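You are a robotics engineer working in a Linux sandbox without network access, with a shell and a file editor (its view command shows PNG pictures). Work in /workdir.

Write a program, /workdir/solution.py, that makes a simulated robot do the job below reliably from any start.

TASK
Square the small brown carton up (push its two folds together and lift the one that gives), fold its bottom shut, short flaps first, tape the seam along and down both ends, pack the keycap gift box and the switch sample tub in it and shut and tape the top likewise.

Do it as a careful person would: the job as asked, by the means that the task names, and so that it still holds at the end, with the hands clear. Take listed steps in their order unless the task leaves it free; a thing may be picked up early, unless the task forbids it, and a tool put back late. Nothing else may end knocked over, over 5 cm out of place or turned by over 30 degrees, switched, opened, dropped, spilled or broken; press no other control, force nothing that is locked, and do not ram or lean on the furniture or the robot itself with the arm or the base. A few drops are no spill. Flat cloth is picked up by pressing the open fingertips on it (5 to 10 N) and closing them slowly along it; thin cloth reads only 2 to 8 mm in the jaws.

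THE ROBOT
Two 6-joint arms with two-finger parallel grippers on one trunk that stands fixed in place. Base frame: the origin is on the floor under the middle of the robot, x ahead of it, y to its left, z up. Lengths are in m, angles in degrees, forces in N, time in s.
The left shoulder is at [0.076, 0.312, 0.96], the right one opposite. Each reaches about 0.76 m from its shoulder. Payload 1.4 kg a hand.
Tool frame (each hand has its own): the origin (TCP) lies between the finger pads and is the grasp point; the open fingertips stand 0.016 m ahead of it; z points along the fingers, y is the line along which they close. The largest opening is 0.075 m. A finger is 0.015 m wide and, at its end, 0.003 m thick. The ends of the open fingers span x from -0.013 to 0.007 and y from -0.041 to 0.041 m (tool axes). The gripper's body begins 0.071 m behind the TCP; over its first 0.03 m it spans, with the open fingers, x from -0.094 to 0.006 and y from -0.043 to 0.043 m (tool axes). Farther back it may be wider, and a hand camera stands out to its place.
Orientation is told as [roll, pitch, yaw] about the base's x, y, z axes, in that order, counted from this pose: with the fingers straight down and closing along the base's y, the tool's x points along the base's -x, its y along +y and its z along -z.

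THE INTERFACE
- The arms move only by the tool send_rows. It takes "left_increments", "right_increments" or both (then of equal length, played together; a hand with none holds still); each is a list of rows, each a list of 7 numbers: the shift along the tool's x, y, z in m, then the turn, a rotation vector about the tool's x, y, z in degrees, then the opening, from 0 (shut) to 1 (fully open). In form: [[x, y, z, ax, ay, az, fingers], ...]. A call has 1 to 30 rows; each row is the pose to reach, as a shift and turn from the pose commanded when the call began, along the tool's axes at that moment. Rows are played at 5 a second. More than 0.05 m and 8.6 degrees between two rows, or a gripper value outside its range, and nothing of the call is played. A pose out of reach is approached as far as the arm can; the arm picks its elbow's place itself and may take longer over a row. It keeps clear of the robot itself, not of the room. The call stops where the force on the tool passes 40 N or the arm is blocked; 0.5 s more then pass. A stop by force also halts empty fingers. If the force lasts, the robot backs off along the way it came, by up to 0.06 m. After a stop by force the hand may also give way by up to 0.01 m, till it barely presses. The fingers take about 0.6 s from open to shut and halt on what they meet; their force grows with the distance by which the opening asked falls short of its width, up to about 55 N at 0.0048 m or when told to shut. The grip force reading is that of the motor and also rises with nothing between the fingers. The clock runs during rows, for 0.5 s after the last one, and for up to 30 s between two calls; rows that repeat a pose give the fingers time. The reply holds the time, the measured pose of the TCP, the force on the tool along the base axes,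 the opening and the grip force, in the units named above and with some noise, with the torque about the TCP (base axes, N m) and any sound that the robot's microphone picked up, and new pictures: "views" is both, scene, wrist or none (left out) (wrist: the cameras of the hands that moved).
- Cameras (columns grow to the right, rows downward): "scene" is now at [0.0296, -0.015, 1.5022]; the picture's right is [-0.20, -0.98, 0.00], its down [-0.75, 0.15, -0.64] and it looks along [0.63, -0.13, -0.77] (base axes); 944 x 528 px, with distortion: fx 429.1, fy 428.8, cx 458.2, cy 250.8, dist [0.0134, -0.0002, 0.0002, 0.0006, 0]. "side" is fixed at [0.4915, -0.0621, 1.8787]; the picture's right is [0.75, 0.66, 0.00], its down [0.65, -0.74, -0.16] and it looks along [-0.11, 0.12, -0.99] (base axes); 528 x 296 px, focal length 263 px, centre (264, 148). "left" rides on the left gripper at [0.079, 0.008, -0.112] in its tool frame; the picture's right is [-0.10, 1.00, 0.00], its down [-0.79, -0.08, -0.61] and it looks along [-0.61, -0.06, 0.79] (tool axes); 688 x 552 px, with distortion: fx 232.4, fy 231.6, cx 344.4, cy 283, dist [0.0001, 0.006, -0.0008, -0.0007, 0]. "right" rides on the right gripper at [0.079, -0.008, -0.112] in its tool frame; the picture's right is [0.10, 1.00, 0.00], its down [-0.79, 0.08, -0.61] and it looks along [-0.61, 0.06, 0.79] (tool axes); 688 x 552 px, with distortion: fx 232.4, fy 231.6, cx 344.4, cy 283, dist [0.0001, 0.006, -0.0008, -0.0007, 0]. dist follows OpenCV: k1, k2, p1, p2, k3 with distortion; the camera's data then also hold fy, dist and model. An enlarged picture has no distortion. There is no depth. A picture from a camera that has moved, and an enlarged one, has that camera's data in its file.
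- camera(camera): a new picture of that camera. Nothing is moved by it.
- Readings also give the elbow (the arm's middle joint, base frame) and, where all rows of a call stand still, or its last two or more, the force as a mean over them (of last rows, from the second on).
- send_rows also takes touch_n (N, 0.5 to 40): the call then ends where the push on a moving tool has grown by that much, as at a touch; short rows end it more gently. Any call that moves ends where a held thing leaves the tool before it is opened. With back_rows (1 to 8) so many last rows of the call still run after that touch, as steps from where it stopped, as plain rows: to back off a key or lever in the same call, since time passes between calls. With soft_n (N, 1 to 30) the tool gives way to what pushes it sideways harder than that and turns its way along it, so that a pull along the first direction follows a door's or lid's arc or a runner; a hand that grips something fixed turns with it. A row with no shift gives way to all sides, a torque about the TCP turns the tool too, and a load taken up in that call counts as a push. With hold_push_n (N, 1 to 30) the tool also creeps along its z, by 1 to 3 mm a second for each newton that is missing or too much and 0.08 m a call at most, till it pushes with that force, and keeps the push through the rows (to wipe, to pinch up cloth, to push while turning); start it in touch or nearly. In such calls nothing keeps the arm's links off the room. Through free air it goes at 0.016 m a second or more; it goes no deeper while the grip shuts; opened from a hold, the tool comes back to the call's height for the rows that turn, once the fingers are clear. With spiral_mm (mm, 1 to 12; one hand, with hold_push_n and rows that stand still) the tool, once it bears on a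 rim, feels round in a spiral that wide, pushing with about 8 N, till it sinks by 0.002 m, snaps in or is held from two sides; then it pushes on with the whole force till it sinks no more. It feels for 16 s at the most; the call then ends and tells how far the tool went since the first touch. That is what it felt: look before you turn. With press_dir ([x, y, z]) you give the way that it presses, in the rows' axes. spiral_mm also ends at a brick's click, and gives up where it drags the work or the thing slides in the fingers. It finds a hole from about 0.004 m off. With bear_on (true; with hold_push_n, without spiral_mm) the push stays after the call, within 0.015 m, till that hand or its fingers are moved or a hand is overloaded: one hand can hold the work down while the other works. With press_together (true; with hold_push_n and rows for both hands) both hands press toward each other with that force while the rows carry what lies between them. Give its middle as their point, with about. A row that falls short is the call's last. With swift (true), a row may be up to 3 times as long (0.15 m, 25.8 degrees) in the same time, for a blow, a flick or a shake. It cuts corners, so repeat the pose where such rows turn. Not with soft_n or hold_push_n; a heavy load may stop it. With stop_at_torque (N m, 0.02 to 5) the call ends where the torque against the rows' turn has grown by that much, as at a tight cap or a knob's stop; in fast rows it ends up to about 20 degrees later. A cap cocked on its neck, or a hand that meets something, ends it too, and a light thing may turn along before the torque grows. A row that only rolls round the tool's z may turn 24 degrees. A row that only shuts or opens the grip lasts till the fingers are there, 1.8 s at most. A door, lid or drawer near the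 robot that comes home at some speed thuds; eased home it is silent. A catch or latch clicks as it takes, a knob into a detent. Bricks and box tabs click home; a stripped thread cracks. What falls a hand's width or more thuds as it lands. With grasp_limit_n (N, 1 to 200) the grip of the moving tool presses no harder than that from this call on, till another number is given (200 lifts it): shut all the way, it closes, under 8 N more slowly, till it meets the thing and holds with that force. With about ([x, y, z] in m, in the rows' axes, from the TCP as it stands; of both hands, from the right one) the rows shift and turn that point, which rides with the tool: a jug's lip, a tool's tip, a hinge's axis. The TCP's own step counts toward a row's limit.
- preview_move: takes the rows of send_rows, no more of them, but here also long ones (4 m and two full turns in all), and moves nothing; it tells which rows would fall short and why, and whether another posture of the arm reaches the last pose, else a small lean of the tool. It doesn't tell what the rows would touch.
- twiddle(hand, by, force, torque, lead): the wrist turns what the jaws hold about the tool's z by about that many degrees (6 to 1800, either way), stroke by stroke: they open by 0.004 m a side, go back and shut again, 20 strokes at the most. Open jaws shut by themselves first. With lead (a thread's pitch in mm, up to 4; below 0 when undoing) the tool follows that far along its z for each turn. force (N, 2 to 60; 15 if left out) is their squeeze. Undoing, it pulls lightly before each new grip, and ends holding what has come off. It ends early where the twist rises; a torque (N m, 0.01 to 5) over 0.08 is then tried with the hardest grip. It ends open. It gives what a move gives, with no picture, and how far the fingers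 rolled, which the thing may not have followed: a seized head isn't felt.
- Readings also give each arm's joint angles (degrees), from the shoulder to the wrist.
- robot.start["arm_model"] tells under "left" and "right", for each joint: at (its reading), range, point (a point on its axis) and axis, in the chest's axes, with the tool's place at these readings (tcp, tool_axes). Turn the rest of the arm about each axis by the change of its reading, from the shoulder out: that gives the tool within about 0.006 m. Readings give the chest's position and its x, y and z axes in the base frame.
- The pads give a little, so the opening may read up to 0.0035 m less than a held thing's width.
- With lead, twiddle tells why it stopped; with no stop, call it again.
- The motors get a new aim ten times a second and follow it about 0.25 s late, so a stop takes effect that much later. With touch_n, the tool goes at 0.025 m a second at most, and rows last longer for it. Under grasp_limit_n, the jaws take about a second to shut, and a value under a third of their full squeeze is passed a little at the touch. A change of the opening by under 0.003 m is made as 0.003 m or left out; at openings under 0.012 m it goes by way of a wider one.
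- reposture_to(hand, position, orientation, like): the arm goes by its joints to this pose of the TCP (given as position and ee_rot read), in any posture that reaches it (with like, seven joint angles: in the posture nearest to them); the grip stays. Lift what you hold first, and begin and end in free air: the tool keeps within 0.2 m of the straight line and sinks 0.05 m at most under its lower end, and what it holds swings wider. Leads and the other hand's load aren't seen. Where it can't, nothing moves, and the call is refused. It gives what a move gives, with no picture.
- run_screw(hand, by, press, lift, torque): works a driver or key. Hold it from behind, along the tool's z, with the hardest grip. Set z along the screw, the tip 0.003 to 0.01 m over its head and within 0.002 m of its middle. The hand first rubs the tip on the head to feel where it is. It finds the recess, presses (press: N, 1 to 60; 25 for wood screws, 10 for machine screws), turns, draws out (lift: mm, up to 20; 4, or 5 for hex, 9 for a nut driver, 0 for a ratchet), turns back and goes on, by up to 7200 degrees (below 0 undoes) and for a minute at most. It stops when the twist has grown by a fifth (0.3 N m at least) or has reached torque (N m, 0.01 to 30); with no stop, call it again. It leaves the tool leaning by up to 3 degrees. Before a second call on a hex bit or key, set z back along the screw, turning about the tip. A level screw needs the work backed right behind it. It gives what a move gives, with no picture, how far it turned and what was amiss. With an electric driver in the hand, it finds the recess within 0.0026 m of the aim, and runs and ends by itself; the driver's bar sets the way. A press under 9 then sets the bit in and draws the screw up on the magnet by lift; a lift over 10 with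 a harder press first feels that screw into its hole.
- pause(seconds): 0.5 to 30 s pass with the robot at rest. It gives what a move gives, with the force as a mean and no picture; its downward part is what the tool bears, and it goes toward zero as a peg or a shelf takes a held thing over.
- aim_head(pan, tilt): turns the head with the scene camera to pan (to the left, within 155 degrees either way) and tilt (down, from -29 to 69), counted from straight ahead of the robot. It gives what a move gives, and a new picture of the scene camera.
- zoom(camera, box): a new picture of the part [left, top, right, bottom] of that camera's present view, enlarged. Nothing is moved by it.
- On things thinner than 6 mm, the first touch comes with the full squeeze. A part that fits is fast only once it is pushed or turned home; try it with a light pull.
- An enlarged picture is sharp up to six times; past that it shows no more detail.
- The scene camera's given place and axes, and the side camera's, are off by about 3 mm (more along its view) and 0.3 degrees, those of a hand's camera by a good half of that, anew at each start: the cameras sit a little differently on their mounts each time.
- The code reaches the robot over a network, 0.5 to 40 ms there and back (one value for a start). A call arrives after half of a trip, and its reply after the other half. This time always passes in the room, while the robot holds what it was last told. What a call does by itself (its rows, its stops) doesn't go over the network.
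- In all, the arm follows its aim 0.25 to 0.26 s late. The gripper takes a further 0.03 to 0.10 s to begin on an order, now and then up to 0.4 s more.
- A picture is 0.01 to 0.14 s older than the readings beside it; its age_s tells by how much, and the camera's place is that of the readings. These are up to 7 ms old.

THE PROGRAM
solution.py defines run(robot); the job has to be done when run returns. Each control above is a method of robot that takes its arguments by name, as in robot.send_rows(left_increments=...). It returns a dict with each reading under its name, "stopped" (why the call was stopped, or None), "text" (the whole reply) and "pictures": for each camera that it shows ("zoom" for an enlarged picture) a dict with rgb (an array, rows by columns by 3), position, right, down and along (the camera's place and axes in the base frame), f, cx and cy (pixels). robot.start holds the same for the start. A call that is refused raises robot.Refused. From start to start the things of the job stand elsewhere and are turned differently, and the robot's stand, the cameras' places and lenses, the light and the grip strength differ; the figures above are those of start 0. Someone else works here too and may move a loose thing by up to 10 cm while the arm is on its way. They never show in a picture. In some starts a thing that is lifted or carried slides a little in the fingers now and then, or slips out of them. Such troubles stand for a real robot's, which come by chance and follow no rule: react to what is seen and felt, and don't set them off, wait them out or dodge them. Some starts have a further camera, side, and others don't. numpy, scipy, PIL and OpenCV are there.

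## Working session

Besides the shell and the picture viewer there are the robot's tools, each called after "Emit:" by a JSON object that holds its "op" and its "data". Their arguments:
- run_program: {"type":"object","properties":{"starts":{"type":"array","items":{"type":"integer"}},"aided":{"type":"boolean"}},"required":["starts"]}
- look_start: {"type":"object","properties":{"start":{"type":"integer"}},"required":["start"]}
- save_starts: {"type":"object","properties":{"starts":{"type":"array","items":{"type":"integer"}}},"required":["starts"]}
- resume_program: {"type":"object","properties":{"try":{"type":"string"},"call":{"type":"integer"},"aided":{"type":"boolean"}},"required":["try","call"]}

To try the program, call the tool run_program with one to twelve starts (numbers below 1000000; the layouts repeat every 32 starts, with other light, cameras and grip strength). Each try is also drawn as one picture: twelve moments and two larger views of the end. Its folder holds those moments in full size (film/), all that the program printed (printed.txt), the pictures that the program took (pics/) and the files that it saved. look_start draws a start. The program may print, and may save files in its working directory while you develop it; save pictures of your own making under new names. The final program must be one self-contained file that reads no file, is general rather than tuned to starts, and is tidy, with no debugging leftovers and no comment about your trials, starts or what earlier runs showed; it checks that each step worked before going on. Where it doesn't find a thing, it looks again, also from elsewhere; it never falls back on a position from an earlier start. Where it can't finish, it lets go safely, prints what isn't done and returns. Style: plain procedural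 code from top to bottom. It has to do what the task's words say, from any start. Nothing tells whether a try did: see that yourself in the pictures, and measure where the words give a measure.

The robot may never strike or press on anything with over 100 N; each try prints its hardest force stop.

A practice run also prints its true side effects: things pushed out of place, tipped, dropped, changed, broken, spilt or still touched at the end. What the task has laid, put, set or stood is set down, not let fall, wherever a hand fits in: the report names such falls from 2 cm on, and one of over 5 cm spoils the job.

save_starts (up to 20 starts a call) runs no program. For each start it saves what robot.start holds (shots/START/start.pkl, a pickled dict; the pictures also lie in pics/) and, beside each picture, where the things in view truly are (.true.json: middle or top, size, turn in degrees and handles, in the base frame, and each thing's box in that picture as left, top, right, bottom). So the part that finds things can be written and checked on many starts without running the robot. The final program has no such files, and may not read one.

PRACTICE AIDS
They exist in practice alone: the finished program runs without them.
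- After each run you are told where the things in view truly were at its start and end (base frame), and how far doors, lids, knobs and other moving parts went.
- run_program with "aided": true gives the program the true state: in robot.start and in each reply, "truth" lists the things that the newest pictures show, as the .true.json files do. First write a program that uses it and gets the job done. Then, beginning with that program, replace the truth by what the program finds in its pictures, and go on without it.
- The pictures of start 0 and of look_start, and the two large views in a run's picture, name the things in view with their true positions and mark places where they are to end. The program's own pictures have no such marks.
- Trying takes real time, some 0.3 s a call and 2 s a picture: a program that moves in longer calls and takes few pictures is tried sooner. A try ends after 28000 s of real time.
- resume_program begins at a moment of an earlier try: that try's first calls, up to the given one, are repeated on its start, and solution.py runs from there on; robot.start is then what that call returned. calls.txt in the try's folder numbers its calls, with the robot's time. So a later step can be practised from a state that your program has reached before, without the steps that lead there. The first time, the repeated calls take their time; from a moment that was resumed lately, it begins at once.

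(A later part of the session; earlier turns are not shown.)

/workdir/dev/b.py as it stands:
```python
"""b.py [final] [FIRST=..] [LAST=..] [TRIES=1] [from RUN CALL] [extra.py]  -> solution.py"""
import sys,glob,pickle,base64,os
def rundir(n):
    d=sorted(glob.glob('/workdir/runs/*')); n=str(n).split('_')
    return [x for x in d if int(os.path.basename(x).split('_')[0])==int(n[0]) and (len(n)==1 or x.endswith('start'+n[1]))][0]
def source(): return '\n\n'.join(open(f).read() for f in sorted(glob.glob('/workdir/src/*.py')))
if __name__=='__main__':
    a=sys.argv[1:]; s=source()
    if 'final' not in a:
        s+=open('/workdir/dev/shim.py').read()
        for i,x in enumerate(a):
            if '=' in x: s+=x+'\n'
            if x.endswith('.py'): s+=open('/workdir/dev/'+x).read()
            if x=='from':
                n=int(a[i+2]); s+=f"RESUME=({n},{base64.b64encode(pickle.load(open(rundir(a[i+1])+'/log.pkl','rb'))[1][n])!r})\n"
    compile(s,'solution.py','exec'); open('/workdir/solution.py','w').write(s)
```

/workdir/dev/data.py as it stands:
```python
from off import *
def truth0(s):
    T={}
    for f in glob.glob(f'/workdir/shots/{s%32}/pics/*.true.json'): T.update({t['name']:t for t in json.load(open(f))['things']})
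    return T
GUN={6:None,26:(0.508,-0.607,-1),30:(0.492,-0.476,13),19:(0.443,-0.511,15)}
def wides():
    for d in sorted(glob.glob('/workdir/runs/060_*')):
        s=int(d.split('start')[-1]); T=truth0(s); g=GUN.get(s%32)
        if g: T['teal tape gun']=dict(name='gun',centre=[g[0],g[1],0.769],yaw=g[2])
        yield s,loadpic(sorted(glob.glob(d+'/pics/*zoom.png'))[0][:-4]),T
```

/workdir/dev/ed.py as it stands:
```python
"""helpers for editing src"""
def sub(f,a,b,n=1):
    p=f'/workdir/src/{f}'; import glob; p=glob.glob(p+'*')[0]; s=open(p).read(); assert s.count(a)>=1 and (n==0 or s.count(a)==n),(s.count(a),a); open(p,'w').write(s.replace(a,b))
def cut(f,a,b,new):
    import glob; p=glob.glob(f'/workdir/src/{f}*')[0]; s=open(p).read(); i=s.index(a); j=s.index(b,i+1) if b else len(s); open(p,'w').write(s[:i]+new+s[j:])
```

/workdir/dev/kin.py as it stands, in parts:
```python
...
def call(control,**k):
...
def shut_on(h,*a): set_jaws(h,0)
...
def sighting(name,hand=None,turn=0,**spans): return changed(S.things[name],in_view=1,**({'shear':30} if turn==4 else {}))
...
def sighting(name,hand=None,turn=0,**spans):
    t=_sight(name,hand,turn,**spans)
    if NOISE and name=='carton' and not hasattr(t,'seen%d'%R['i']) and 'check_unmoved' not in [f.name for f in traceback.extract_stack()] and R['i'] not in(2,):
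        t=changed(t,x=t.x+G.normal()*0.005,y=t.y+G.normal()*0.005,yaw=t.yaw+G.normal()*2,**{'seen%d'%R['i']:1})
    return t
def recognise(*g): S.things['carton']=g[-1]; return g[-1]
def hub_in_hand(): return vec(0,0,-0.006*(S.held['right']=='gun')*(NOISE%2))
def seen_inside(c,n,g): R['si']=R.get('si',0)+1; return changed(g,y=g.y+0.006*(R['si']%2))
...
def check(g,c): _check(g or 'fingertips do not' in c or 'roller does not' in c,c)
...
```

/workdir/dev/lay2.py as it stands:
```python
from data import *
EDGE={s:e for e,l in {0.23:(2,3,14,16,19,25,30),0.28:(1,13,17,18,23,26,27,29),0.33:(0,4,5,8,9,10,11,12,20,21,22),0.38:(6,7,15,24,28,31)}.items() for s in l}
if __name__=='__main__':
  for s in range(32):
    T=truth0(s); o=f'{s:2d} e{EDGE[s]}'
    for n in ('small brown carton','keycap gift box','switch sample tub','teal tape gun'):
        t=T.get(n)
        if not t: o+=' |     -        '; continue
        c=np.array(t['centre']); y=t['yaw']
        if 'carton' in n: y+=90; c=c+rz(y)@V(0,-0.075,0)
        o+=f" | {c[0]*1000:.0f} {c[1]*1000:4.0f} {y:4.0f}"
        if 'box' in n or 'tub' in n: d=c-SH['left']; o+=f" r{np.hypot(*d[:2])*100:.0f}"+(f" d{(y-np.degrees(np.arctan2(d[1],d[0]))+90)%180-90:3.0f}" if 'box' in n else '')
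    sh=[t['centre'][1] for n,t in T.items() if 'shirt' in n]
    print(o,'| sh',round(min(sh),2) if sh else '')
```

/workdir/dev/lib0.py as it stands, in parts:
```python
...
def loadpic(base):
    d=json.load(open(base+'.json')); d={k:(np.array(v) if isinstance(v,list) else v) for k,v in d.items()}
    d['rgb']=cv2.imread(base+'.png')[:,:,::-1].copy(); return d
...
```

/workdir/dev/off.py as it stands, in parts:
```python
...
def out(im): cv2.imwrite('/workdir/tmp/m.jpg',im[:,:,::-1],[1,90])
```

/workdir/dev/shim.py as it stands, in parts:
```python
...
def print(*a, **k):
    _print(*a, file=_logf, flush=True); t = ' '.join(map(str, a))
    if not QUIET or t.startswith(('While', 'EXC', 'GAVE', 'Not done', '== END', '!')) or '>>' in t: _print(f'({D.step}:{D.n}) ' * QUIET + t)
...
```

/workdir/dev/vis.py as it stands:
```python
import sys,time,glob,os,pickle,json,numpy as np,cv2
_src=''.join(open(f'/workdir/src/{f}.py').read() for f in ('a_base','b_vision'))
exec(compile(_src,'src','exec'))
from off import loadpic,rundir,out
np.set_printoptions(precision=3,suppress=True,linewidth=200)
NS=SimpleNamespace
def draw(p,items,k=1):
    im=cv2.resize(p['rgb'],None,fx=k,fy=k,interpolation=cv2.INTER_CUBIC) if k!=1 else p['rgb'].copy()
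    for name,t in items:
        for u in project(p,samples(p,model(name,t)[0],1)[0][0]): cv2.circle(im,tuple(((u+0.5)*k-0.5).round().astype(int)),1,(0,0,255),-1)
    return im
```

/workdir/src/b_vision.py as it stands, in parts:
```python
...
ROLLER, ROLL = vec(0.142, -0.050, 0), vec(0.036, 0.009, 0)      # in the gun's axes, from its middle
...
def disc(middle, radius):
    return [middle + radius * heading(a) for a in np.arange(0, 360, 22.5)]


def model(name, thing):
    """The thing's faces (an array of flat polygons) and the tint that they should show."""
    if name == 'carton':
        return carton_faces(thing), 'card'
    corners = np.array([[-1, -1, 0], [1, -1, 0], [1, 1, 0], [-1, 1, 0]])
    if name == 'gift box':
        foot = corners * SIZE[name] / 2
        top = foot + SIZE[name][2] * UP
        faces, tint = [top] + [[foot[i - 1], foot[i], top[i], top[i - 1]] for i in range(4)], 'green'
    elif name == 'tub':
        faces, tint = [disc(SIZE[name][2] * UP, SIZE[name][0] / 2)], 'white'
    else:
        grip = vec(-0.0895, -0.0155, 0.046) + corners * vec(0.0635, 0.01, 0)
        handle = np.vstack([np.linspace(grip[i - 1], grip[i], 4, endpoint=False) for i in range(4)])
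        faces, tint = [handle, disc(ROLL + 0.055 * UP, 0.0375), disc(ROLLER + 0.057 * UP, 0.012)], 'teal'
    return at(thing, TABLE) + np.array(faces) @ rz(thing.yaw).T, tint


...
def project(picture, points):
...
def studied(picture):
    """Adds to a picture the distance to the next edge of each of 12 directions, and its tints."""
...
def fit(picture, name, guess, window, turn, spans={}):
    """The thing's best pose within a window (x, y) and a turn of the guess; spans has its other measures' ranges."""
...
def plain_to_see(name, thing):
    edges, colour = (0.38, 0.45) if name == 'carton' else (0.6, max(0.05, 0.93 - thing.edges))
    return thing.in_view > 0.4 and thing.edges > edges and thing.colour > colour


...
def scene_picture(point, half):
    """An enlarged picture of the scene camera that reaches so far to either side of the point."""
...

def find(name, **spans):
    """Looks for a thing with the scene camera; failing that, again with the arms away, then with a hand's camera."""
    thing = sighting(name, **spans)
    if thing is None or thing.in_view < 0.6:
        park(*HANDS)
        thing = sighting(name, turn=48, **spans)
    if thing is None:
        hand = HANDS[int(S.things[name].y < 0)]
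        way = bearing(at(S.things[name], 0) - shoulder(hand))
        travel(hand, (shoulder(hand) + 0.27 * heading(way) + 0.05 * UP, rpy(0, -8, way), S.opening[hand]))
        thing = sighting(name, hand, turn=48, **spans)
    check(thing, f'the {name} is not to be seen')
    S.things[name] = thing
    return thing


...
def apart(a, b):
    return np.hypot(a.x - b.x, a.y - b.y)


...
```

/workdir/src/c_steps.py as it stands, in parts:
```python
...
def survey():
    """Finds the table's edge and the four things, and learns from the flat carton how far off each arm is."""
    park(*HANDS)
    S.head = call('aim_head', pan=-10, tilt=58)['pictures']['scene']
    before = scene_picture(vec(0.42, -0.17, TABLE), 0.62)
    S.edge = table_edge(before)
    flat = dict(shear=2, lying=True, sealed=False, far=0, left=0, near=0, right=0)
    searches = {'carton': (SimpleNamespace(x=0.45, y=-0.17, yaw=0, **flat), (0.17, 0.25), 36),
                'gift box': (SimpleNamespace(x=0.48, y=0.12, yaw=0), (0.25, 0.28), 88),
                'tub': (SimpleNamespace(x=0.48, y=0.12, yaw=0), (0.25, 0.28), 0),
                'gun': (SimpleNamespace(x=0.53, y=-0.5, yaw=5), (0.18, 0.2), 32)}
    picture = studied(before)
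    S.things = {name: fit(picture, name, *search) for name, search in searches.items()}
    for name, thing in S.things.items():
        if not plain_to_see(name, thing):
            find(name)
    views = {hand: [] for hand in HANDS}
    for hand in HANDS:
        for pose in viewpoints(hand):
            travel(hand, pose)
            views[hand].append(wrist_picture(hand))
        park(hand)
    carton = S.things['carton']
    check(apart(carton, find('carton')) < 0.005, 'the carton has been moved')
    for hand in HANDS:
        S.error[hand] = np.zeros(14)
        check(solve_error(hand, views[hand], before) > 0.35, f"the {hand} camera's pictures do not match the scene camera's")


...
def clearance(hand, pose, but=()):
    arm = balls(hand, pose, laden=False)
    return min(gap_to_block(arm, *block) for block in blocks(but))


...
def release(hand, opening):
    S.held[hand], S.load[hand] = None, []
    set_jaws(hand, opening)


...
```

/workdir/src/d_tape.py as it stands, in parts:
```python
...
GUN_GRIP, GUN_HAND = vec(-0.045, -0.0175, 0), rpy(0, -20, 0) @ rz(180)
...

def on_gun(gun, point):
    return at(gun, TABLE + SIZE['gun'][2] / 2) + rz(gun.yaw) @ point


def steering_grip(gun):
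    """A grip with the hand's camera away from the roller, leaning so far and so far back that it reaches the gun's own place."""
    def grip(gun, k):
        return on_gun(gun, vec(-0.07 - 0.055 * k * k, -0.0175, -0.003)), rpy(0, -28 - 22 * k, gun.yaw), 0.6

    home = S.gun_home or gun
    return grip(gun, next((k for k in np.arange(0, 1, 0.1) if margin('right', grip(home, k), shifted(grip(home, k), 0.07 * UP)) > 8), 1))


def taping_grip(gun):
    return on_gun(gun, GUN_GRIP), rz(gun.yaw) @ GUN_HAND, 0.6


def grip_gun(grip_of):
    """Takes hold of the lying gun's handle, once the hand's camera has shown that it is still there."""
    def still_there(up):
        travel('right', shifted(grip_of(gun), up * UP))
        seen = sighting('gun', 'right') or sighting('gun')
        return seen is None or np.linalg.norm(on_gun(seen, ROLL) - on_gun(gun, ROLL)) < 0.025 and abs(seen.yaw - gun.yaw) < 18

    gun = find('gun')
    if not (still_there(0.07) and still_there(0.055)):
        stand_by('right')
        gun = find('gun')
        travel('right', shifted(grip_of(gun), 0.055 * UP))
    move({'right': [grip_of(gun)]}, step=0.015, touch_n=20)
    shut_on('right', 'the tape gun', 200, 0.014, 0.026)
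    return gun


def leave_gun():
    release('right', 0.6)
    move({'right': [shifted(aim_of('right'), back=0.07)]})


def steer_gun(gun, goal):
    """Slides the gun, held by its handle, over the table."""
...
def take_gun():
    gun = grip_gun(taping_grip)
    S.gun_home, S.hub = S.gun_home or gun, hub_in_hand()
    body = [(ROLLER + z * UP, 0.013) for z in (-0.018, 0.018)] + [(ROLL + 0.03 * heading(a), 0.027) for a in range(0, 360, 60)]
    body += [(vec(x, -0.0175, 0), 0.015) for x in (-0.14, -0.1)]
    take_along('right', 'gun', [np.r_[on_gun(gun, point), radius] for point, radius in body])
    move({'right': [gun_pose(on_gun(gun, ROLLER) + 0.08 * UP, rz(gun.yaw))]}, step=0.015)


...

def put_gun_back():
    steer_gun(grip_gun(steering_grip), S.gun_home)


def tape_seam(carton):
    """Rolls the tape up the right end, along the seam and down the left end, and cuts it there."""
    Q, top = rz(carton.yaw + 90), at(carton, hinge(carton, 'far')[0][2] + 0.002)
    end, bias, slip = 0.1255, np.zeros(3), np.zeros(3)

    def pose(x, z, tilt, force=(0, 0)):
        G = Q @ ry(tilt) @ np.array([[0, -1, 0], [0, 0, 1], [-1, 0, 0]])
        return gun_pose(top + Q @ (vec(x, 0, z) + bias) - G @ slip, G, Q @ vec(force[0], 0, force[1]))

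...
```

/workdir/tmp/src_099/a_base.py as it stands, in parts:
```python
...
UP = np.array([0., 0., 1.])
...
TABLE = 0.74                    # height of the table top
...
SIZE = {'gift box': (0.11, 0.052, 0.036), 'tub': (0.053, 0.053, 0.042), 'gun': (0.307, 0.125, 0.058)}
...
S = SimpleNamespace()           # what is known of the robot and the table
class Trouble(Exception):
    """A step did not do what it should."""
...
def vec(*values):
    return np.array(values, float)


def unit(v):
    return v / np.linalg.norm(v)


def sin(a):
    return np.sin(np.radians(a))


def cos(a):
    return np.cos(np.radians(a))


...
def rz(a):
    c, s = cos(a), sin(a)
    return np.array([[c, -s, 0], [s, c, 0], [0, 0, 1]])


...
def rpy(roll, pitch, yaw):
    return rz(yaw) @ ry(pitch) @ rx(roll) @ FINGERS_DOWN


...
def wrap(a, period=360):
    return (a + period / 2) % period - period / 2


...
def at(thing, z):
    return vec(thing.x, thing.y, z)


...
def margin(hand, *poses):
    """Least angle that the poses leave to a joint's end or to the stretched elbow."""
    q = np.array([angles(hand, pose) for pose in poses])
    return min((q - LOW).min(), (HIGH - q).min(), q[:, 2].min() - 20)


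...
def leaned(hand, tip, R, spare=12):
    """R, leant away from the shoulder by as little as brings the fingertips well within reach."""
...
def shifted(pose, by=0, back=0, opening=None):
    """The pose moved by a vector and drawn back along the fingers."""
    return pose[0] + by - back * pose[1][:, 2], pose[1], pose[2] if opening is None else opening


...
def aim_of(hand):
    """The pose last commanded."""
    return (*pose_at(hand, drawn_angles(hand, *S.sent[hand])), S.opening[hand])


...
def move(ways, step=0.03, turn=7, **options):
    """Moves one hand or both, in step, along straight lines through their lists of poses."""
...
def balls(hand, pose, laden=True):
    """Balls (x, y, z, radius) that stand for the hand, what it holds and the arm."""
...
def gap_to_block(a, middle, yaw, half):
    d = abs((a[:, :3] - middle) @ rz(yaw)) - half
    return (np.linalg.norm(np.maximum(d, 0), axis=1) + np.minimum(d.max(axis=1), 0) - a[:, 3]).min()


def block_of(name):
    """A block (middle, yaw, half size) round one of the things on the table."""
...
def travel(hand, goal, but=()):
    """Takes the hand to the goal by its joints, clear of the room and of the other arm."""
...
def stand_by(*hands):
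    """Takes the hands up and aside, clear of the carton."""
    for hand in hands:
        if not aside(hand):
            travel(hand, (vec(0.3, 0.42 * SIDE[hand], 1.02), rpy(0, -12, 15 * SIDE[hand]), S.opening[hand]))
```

```bash
cd /workdir/dev; python3 - <<'E'
from vis import *
ims=[]
for f,c in (('081_start3/pics/286_zoom',(0.458,-0.446)),('099_start101/pics/303_zoom',(0.69,-0.40))):
    p=loadpic('/workdir/runs/'+f); u=project(p,vec(*c,0.77)).astype(int); print(p['rgb'].shape,u)
    im=cv2.copyMakeBorder(p['rgb'],400,400,400,400,0); u+=400; ims.append(cv2.resize(im[u[1]-200:u[1]+200,u[0]-250:u[0]+250],(700,560),interpolation=cv2.INTER_CUBIC))
out(np.hstack(ims))
E
```

```text
(523, 944, 3) [437 241]
(523, 944, 3) [213 111]
```

View /workdir/tmp/m.jpg

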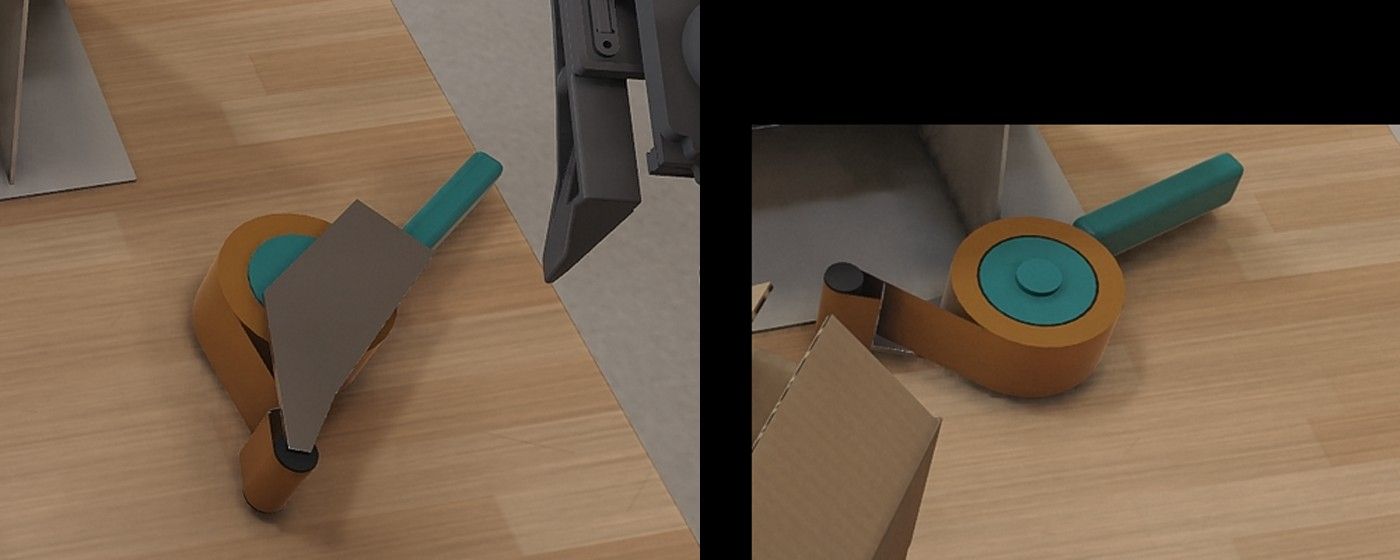

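```bash
cd /workdir/dev; python3 - <<'E'
from vis import *
p=loadpic('/workdir/runs/081_start3/pics/286_zoom'); u0=project(p,vec(0.458,-0.446,0.77)).astype(int)
def back(px,z):
    uv=np.array(px)/1.4-[250,200]+u0; r=p['along']+(uv[0]-p['cx'])/p['f']*p['right']+(uv[1]-p['cy'])/p['f']*p['down']; w=p['position']+r*(z-p['position'][2])/r[2]
    return (1000*rz(125).T@(w-vec(0.458,-0.446,z))).round()[:2]
for n,px,z in [('plate',(357,200),.796),('plate',(433,251),.796),('plate',(340,390),.796),('plate',(312,449),.796),('plate',(288,447),.796),('plate',(265,295),.796),('hub1',(322,236),.793),('hub2',(263,300),.793),('hubtop',(258,250),.793),('h end',(481,153),.786),('h end',(502,168),.786),('h in',(405,231),.786),('h in',(426,246),.786),('roller',(297,458),.794)]: print(n,back(px,z))
E
```

```text
plate [-33. -27.]
plate [-32.  26.]
plate [90. 41.]
plate [133.  52.]
plate [141.  42.]
plate [ 66. -26.]
hub1 [  3. -27.]
hub2 [ 67. -25.]
hubtop [ 39. -49.]
h end [-130.    5.]
h end [-128.   21.]
h in [-42.   5.]
h in [-41.  20.]
roller [142.  49.]
```

```bash
cd /workdir/dev; grep -h "\] gun" ../runs/099*/log.txt ../runs/093*/log.txt | awk '{print $6}' | sort | uniq -c | tr '\n' ' '; cat > e_.py <<'E'
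from ed import *
sub('b',"""        faces, tint = [handle, disc(ROLL + 0.055 * UP, 0.0375), disc(ROLLER + 0.057 * UP, 0.012)], 'teal'
""","""        hub = disc(ROLL + 0.055 * UP, 0.0375)
        if thing.side < 0:      # upside down, its side plate covers most of the hub
            handle, hub = np.minimum(handle, (-0.037, 1, 0.04)), np.maximum(hub, (-1, 0.024, 0))
        faces, tint = np.array([handle, hub, disc(ROLLER + 0.057 * UP, 0.012)]) * vec(1, thing.side, 1), 'teal'
""")
sub('b',"""def find(name, **spans):""","""def fallen_gun():
    \"\"\"The gun wherever it has fallen, however turned and on either side, else None.\"\"\"
    middle = vec(S.edge + 0.22, -0.35, TABLE)
    picture = studied(scene_picture(middle, 0.6))
    guesses = (SimpleNamespace(x=middle[0], y=middle[1], yaw=yaw, side=side) for yaw in (0, 180) for side in (1, -1))
    gun = max((fit(picture, 'gun', guess, (0.25, 0.35), 88) for guess in guesses), key=lambda gun: gun.score)
    return gun if plain_to_see('gun', gun) else None


def find(name, **spans):""")
sub('b',"""        thing = sighting(name, turn=48, **spans)
    if thing is None:
""","""        thing = sighting(name, turn=48, **spans)
    if name == 'gun' and (thing is None or thing.edges < 0.68):
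        thing = fallen_gun()
    if thing is None:
""")
sub('c',"SimpleNamespace(x=0.53, y=-0.5, yaw=5)","SimpleNamespace(x=0.53, y=-0.5, yaw=5, side=1)")
cut('d','def on_gun(','def hub_in_hand','''def on_gun(gun, point):
    return at(gun, TABLE + SIZE['gun'][2] / 2) + rz(gun.yaw) @ (point * vec(1, gun.side, 1))


def gun_at(roll, yaw, side=1):
    x, y, _ = roll - rz(yaw) @ (ROLL * vec(1, side, 1))
    return SimpleNamespace(x=x, y=y, yaw=yaw, side=side)


def on_handle(gun, back, lean, turn):
    """A grip so far back on the lying gun's handle, and leaning along it."""
    return on_gun(gun, vec(-back, -0.0175, -0.003)), rpy(0, lean, gun.yaw) @ rz(turn), 0.6


def taping_grip(gun):
    return on_gun(gun, GUN_GRIP), rz(gun.yaw) @ GUN_HAND, 0.6


def ease_of(grip):
    return margin('right', grip, shifted(grip, 0.08 * UP))


def grip_gun(grip_of, force=200):
    """Takes hold of the lying gun's handle, once the hand's camera has shown that it is still there."""
    gun = S.things['gun']
    for up in (0.07, 0.055):
        travel('right', shifted(grip_of(gun), up * UP))
        seen = sighting('gun', 'right') or sighting('gun') or gun
        check(np.linalg.norm(on_gun(seen, ROLL) - on_gun(gun, ROLL)) < 0.025 and abs(seen.yaw - gun.yaw) < 18, 'the tape gun has been moved')
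    move({'right': [grip_of(gun)]}, step=0.015, touch_n=20)
    shut_on('right', 'the tape gun', force, 0.014, 0.026)
    S.gun_home = S.gun_home or gun


def leave_gun():
    release('right', 0.6)
    move({'right': [shifted(aim_of('right'), back=0.07)]})


def steering(gun, goal):
    """The stages of the gun's way to the goal, as far as one grip can slide it, and that grip's style."""
    start, end = on_gun(gun, ROLL), on_gun(goal, ROLL)
    stages = [gun_at(start + k * (end - start), gun.yaw + k * wrap(goal.yaw - gun.yaw), gun.side) for k in np.linspace(0, 1, 12)]
    styles = [(0.07 + 0.055 * k * k, -28 - 22 * k, 0) for k in np.linspace(0, 1, 11)] + [(0.1, 0, 0)] + [(0.1, lean, 180) for lean in (-15, 5, 25)]

    def worth(style):
        grips = [on_handle(stage, *style) for stage in stages]
        eases = [min(8, ease_of(grip), 1000 * gap_to_block(balls('right', grip), *block_of('carton'))) for grip in grips]
        count = next((i for i, ease in enumerate(eases) if ease < 0.5), len(eases))
        return count, min(eases[:count], default=0)

    style = max(styles, key=worth)
    return stages[:worth(style)[0]], style


def draw_gun_near(gun, goal):
    """Takes the handle of a gun that lies far out between slanting jaws, and draws it some way toward the goal."""
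    handle = on_gun(gun, vec(-0.075, -0.0175, 0.009))
    grips = [(handle, leaned('right', handle, rpy(0, 0, gun.yaw + turn), 4), 1) for turn in (0, 180)]
    grip = max(grips, key=lambda grip: min(margin('right', grip), 1000 * clearance('right', grip, but=['gun'])))
    travel('right', shifted(grip, back=0.08))
    move({'right': [grip]}, step=0.012)
    shut_on('right', 'the tape gun', 10, 0.014, 0.05)
    drawn = shifted(grip, 0.13 * unit(at(goal, handle[2]) - handle), opening=0)
    move({'right': [drawn]}, step=0.012)
    release('right', 1)
    move({'right': [shifted(drawn, back=0.08, opening=1)]})


def turn_gun_over(gun):
    """Lifts the gun by its handle's end till it hangs, turns it round and lays it down on its other side."""
    def arc(gun, lean, turn):
        foot, R, _ = on_handle(gun, 0.125, lean, turn)
        return [(foot + vec(1 - cos(a), 1 - cos(a), sin(a)) * (vec(0.41, -0.46, TABLE + 0.3) - foot), R, 0) for a in range(0, 91, 10)]

    S.things['gun'] = goal = gun_at(on_gun(gun, ROLL), gun.yaw)
    move({'right': arc(gun, 0, 0)}, step=0.015)
    travel('right', arc(goal, 0, 180)[-1], but=['gun'])
    call('pause', seconds=2)
    shut_on('right', 'the tape gun', 200, 0.014, 0.026)
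    move({'right': arc(goal, -28, 180)[::-1]}, step=0.012, turn=4)
    leave_gun()


def gun_place(side=1):
    """Where the gun lies ready, turned so that the hand can take it the way it is used."""
    roll = vec(min(0.5, S.edge + 0.19), max(-0.52, on_gun(S.gun_home or S.things['gun'], ROLL)[1]), 0)
    yaw = max(range(30, 100, 5), key=lambda yaw: min(16, ease_of(taping_grip(gun_at(roll, yaw)))))
    return gun_at(roll, yaw, side)


def bring_gun(place):
    """Slides the gun to a place by its handle; one that has fallen may have to be drawn near and turned over first."""
    for _ in range(6):
        gun = find('gun')
        goal = place if gun.side > 0 else gun_place(-1)
        stages, style = steering(gun, goal)
        if apart(gun, goal) < 0.025 and abs(wrap(gun.yaw - goal.yaw)) < 12:
            if gun.side > 0:
                return
            grip_gun(on_handle(gun, 0.125, 0, 0), 12)
            turn_gun_over(gun)
        elif len(stages) > 1:
            grip_gun(on_handle(gun, *style))
            grips = [shifted(on_handle(stage, *style), opening=0) for stage in stages]
            move({'right': [shifted(grip, 0.003 * UP) for grip in grips[:-1]] + grips[-1:]})
            S.things['gun'] = stages[-1]
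            leave_gun()
        else:
            draw_gun_near(gun, goal)
        stand_by('right')
    raise Trouble('the tape gun does not come along')


def ready_gun():
    gun = find('gun')
    if gun.side < 0 or ease_of(taping_grip(gun)) < 7 or apart(gun, gun_place()) > 0.12:
        bring_gun(gun_place())


def put_gun_back():
    bring_gun(S.gun_home)


''')
cut('d','def grip_gun(','def leave_gun','''def grip_gun(grip, force=200):
    """Takes hold of the lying gun's handle, once the hand's camera has shown that it is still there."""
    gun = S.things['gun']
    for up in (0.07, 0.055):
        travel('right', shifted(grip, up * UP))
        seen = sighting('gun', 'right') or sighting('gun') or gun
        check(np.linalg.norm(on_gun(seen, ROLL) - on_gun(gun, ROLL)) < 0.025 and abs(seen.yaw - gun.yaw) < 18, 'the tape gun has been moved')
    move({'right': [grip]}, step=0.015, touch_n=20)
    shut_on('right', 'the tape gun', force, 0.014, 0.026)
    S.gun_home = S.gun_home or gun


''')
sub('d',"""    gun = grip_gun(taping_grip)
    S.gun_home, S.hub = S.gun_home or gun, hub_in_hand()
""","""    gun = find('gun')
    grip_gun(taping_grip(gun))
    S.hub = hub_in_hand()
""")
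cut('d','''def put_gun_back():
    steer_gun''','def tape_seam','')
sub('d',"""            grip_gun(on_handle(gun, 0.125, 0, 0), 12)
            turn_gun_over(gun)""","""            turn_gun_over(gun)""")
sub('d',"""    S.things['gun'] = goal = gun_at(on_gun(gun, ROLL), gun.yaw)
    move(""","""    grip_gun(on_handle(gun, 0.125, 0, 0), 12)
    S.things['gun'] = goal = gun_at(on_gun(gun, ROLL), gun.yaw)
    move(""")
E
python3 e_.py; grep -h "\] w gun" ../runs/099*/log.txt ../runs/093*/log.txt | head -40 | cut -c1-80; grep -c "" ../runs/099*/log.txt >/dev/null; cat kin.py
```

```text
      1 e.24       2 e.26       1 e.29       1 e.30       1 e.32       1 e.76       1 e.78       1 e.79       1 e.80       4 e.81       2 e.82       5 e.83      11 e.84      17 e.85      16 e.86      27 e.87      26 e.88      22 e.89      23 e.90      20 e.91       9 e.92       8 e.93       5 e.94       2 e.95 [182] w gun 543,-441 y11 v.66 e.83 c.85 T 544,-441,769 y10
[184] w gun 542,-441 y10 v.62 e.75 c.82 T 544,-441,769 y10
[232] w gun 483,-454 y49 v.45 e.71 c.45 T 482,-454,769 y44
[234] w gun 483,-453 y49 v.44 e.75 c.47 T 482,-454,769 y44
[439] w gun 489,-454 y50 v.45 e.73 c.44 T 485,-455,769 y44
[441] w gun 485,-453 y49 v.44 e.65 c.46 T 485,-455,769 y44
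[492] w gun 484,-457 y44 v.70 e.82 c.74 T 483,-456,769 y44
[494] w gun 484,-456 y44 v.65 e.71 c.76 T 483,-456,769 y44
[182] w gun 568,-572 y1 v.67 e.86 c.64 T 569,-560,769 y1
[184] w gun 563,-569 y2 v.62 e.74 c.68 T 569,-560,769 y1
[232] w gun 479,-550 y33 v.45 e.76 c.39 T 477,-539,769 y29
[234] w gun 471,-539 y12 v.45 e.79 c.40 T 477,-539,769 y29
[251] w gun 474,-653 y-3 v.15 e.69 c.01
[257] w gun 473,-644 y1 v.15 e.68 c.01
[263] w gun 508,-577 y-1 v.08 e.90 c.02
[199] w gun 569,-601 y12 v.62 e.69 c.85 T 573,-600,769 y10
[201] w gun 571,-599 y13 v.58 e.61 c.84 T 573,-600,769 y10
[249] w gun 473,-544 y17 v.44 e.84 c.44 T 485,-545,769 y29
[251] w gun 471,-541 y13 v.44 e.86 c.46 T 485,-545,769 y29
[458] w gun 482,-551 y39 v.45 e.83 c.44 T 482,-543,769 y29
[460] w gun 471,-541 y18 v.44 e.84 c.46 T 482,-543,769 y29
[511] w gun 480,-543 y27 v.63 e.84 c.81 T 482,-539,769 y28
[513] w gun 468,-549 y27 v.66 e.71 c.79 T 482,-539,769 y28
[185] w gun 652,-516 y6 v.63 e.69 c.80 T 649,-515,769 y4
[187] w gun 654,-529 y0 v.59 e.53 c.76 T 649,-515,769 y4
[264] w gun 485,-541 y46 v.45 e.80 c.50 T 481,-532,769 y39
[266] w gun 483,-539 y44 v.45 e.75 c.55 T 481,-532,769 y39
[183] w gun 547,-543 y10 v.62 e.89 c.90 T 544,-541,769 y10
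[185] w gun 553,-542 y10 v.54 e.80 c.86 T 544,-541,769 y10
[233] w gun 481,-545 y32 v.45 e.92 c.38 T 480,-543,769 y29
[235] w gun 482,-545 y33 v.45 e.92 c.40 T 480,-543,769 y29
[442] w gun 477,-535 y15 v.46 e.89 c.36 T 482,-540,769 y28
[444] w gun 483,-541 y30 v.45 e.90 c.39 T 482,-540,769 y28
[495] w gun 475,-531 y30 v.63 e.56 c.75 T 478,-535,769 y27
[498] w gun 475,-533 y29 v.59 e.70 c.77 T 478,-535,769 y27
[191] w gun 563,-554 y15 v.63 e.82 c.84 T 557,-553,769 y15
[193] w gun 563,-554 y15 v.59 e.78 c.81 T 557,-553,769 y15
[241] w gun 484,-551 y39 v.49 e.75 c.41 T 478,-550,769 y34
[243] w gun 479,-546 y30 v.45 e.76 c.42 T 478,-550,769 y34
[449] w gun 478,-547 y36 v.50 e.74 c.42 T 475,-549,769 y33
"""kin.py START...: kinematic run of src with stubbed vision; prints the least margin / clearances for each step"""
import os,sys,time,traceback
from b import source
from data import truth0
from lay2 import EDGE
exec(compile(source(),'src','exec'))
NS=SimpleNamespace; R={}
CARTON={9:(.505,-.2,0),11:(.505,-.1,0),21:(.48,-.2,0)}
GUN={1:(536,-525,7),2:(444,-441,10),4:(543,-441,9),5:(564,-544,1),6:(569,-601,10),9:(548,-551,15),10:(564,-421,8),11:(571,-457,2),12:(531,-577,0),13:(505,-635,11),15:(604,-599,4),19:(443,-511,15),20:(532,-531,9),21:(578,-596,4),22:(563,-546,3),24:(666,-616,11),31:(660,-600,12)}
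def layout(s):
    T=truth0(s); o={}; t=T.get('small brown carton')
    x,y,yaw=CARTON[s] if not t else (*(np.array(t['centre'])+rz(t['yaw']+90)@vec(0,-0.075,0))[:2],t['yaw']+90)
    o['carton']=NS(x=x,y=y,yaw=yaw,shear=2,lying=True,sealed=False,far=0,left=0,near=0,right=0)
    for n,l in (('gift box','keycap gift box'),('tub','switch sample tub'),('gun','teal tape gun')):
        t=T.get(l); o[n]=NS(x=t['centre'][0],y=t['centre'][1],yaw=t['yaw']) if t else NS(x=EDGE[s]+0.26,y=y-0.34,yaw=10)
    if s in GUN: o['gun']=NS(x=GUN[s][0]/1000,y=GUN[s][1]/1000,yaw=GUN[s][2])
    return o
def call(control,**k):
    if control=='send_rows':
        n=0
        for h in HANDS:
            rows=k.get(h+'_increments')
            if rows is None: continue
            a,A=np.zeros(3),np.eye(3); n=len(rows)
            for w in rows:
                b,B=np.array(w[:3]),turn_by(w[3:6]); assert np.linalg.norm(b-a)<0.05 and np.linalg.norm(turn_of(B@A.T))<8.6,'long row'; a,A=b,B
        R['t']+=0.2*n+0.5
    R['t']+=k.get('seconds',0); S.heard+='rip rip snap'
    return {'stopped':None,'text':''}
_send=send
def send(rows,**k):
    for i in range(0,len(next(iter(rows.values())))):
        B={h:balls(h,rows[h][i] if h in rows else aim_of(h)) for h in HANDS}; who=[f.name for f in traceback.extract_stack() if f.filename=='src' and f.name not in('move','set_jaws')][-1]
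        def note(key,v):
            if v<R['low'].get((key,who),9e9): R['low'][key,who]=v
        note('arms',gap_between(*B.values())*1000-20)
        for h in rows:
            note('reach'+h[0],margin(h,rows[h][i])-3); gs=[(gap_to_block(B[h],*b),j) for j,b in enumerate(blocks(S.things)) if j]; g,j=min(gs); note('room'+h[0]+str(j)+('' if g>0.008 else f"b{np.argmin([gap_to_block(B[h][i:i+1],*blocks(S.things)[j]) for i in range(len(B[h]))])}/{len(B[h])}"),g*1000-8)
            if who not in('pick_up','pack','release','put_down','leave_inside'):
                for n in S.things:
                    if n!='carton' and n!=S.held[h] and not(who in('set_aside','put_down') and np.hypot(*(at(S.things[n],0)-rows[h][i][0])[:2])<0.01) and not(n=='gun' and 'gun' in who): note(n[:3]+h[0],gap_to_block(B[h],*block_of(n))*1000-8)
    _send(rows,**k)
reading=lambda h:S.sent[h]
jaws=lambda h:0.05
def shut_on(h,*a): set_jaws(h,0)
holds=lambda h:True
def sighting(name,hand=None,turn=0,**spans): return changed(S.things[name],in_view=1,**({'shear':30} if turn==4 else {}))
NOISE=int(os.environ.get('NOISE',0)); _sight=sighting
def sighting(name,hand=None,turn=0,**spans):
    t=_sight(name,hand,turn,**spans)
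    if NOISE and name=='carton' and not hasattr(t,'seen%d'%R['i']) and 'check_unmoved' not in [f.name for f in traceback.extract_stack()] and R['i'] not in(2,):
        t=changed(t,x=t.x+G.normal()*0.005,y=t.y+G.normal()*0.005,yaw=t.yaw+G.normal()*2,**{'seen%d'%R['i']:1})
    return t
def recognise(*g): S.things['carton']=g[-1]; return g[-1]
def hub_in_hand(): return vec(0,0,-0.006*(S.held['right']=='gun')*(NOISE%2))
def seen_inside(c,n,g): R['si']=R.get('si',0)+1; return changed(g,y=g.y+0.006*(R['si']%2))
def check_tape(c): pass
_check=check
def check(g,c): _check(g or 'fingertips do not' in c or 'roller does not' in c,c)
def lower(hand,most): move({hand:[shifted(aim_of(hand),-0.03*UP)]})
for s in map(int,sys.argv[1:]) if sys.argv[1:] else range(32):
    S.things,S.edge,S.gun_home,S.heard,S.tries=layout(s),EDGE[s]+0.005,None,'',0; S.tape=None; S.error={h:np.zeros(14) for h in HANDS}; S.opening=dict.fromkeys(HANDS,1); S.held,S.load=dict.fromkeys(HANDS),{h:[] for h in HANDS}
    if NOISE:
        G=np.random.default_rng(NOISE*100+s); off=G.normal(size=2)*0.005; S.edge=EDGE[s]+off[0]+G.uniform(0.002,0.008)
        for n,t in S.things.items(): S.things[n]=changed(t,x=t.x+off[0],y=t.y+off[1])
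        S.error={h:np.r_[G.normal(size=6)*[.5,.7,.7,2.5,2.5,3.5],G.normal(size=3)*0.007,np.zeros(5)] for h in HANDS}
    S.sent={h:(vec(0.17,0.58*SIDE[h],1.03),rpy(0,-10,65*SIDE[h])) for h in HANDS}; R['t']=0; o=[]; t0=time.time()
    for i,(w,f) in enumerate(STEPS):
        if i==0: continue
        R['low']={}; R['i']=i
        if i>int(os.environ.get('LAST',99)): break
        try: f()
        except Exception as e: o.append(f'\n    {i} FAIL {e} '+str([f'{x.name}' for x in traceback.extract_tb(e.__traceback__) if x.filename=='src'])); break
        finally: o+=[f'{i}:{k[0]}@{k[1]}={v:.0f}' for k,v in R['low'].items() if v<(-6 if k[0]=='arms' else 0) and k[1]!='travel']
    print(s,EDGE[s],f"t{R['t']:.0f}",*o,*([f'{n[:3]} {S.things[n].x:.3f},{S.things[n].y:.3f}' for n in ITEMS if n in S.things]),flush=True)
```

```bash
cd /workdir; ls; wc -l src/*; cat dev/b.py
```

```text
__pycache__
dev
pics
runs
shots
solution.py
src
start0
tmp
  397 src/a_base.py
  411 src/b_vision.py
  542 src/c_steps.py
  395 src/d_tape.py
   94 src/e_run.py
 1839 total
"""b.py [final] [FIRST=..] [LAST=..] [TRIES=1] [from RUN CALL] [extra.py]  -> solution.py"""
import sys,glob,pickle,base64,os
def rundir(n):
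    d=sorted(glob.glob('/workdir/runs/*')); n=str(n).split('_')
    return [x for x in d if int(os.path.basename(x).split('_')[0])==int(n[0]) and (len(n)==1 or x.endswith('start'+n[1]))][0]
def source(): return '\n\n'.join(open(f).read() for f in sorted(glob.glob('/workdir/src/*.py')))
if __name__=='__main__':
    a=sys.argv[1:]; s=source()
    if 'final' not in a:
        s+=open('/workdir/dev/shim.py').read()
        for i,x in enumerate(a):
            if '=' in x: s+=x+'\n'
            if x.endswith('.py'): s+=open('/workdir/dev/'+x).read()
            if x=='from':
                n=int(a[i+2]); s+=f"RESUME=({n},{base64.b64encode(pickle.load(open(rundir(a[i+1])+'/log.pkl','rb'))[1][n])!r})\n"
    compile(s,'solution.py','exec'); open('/workdir/solution.py','w').write(s)
```

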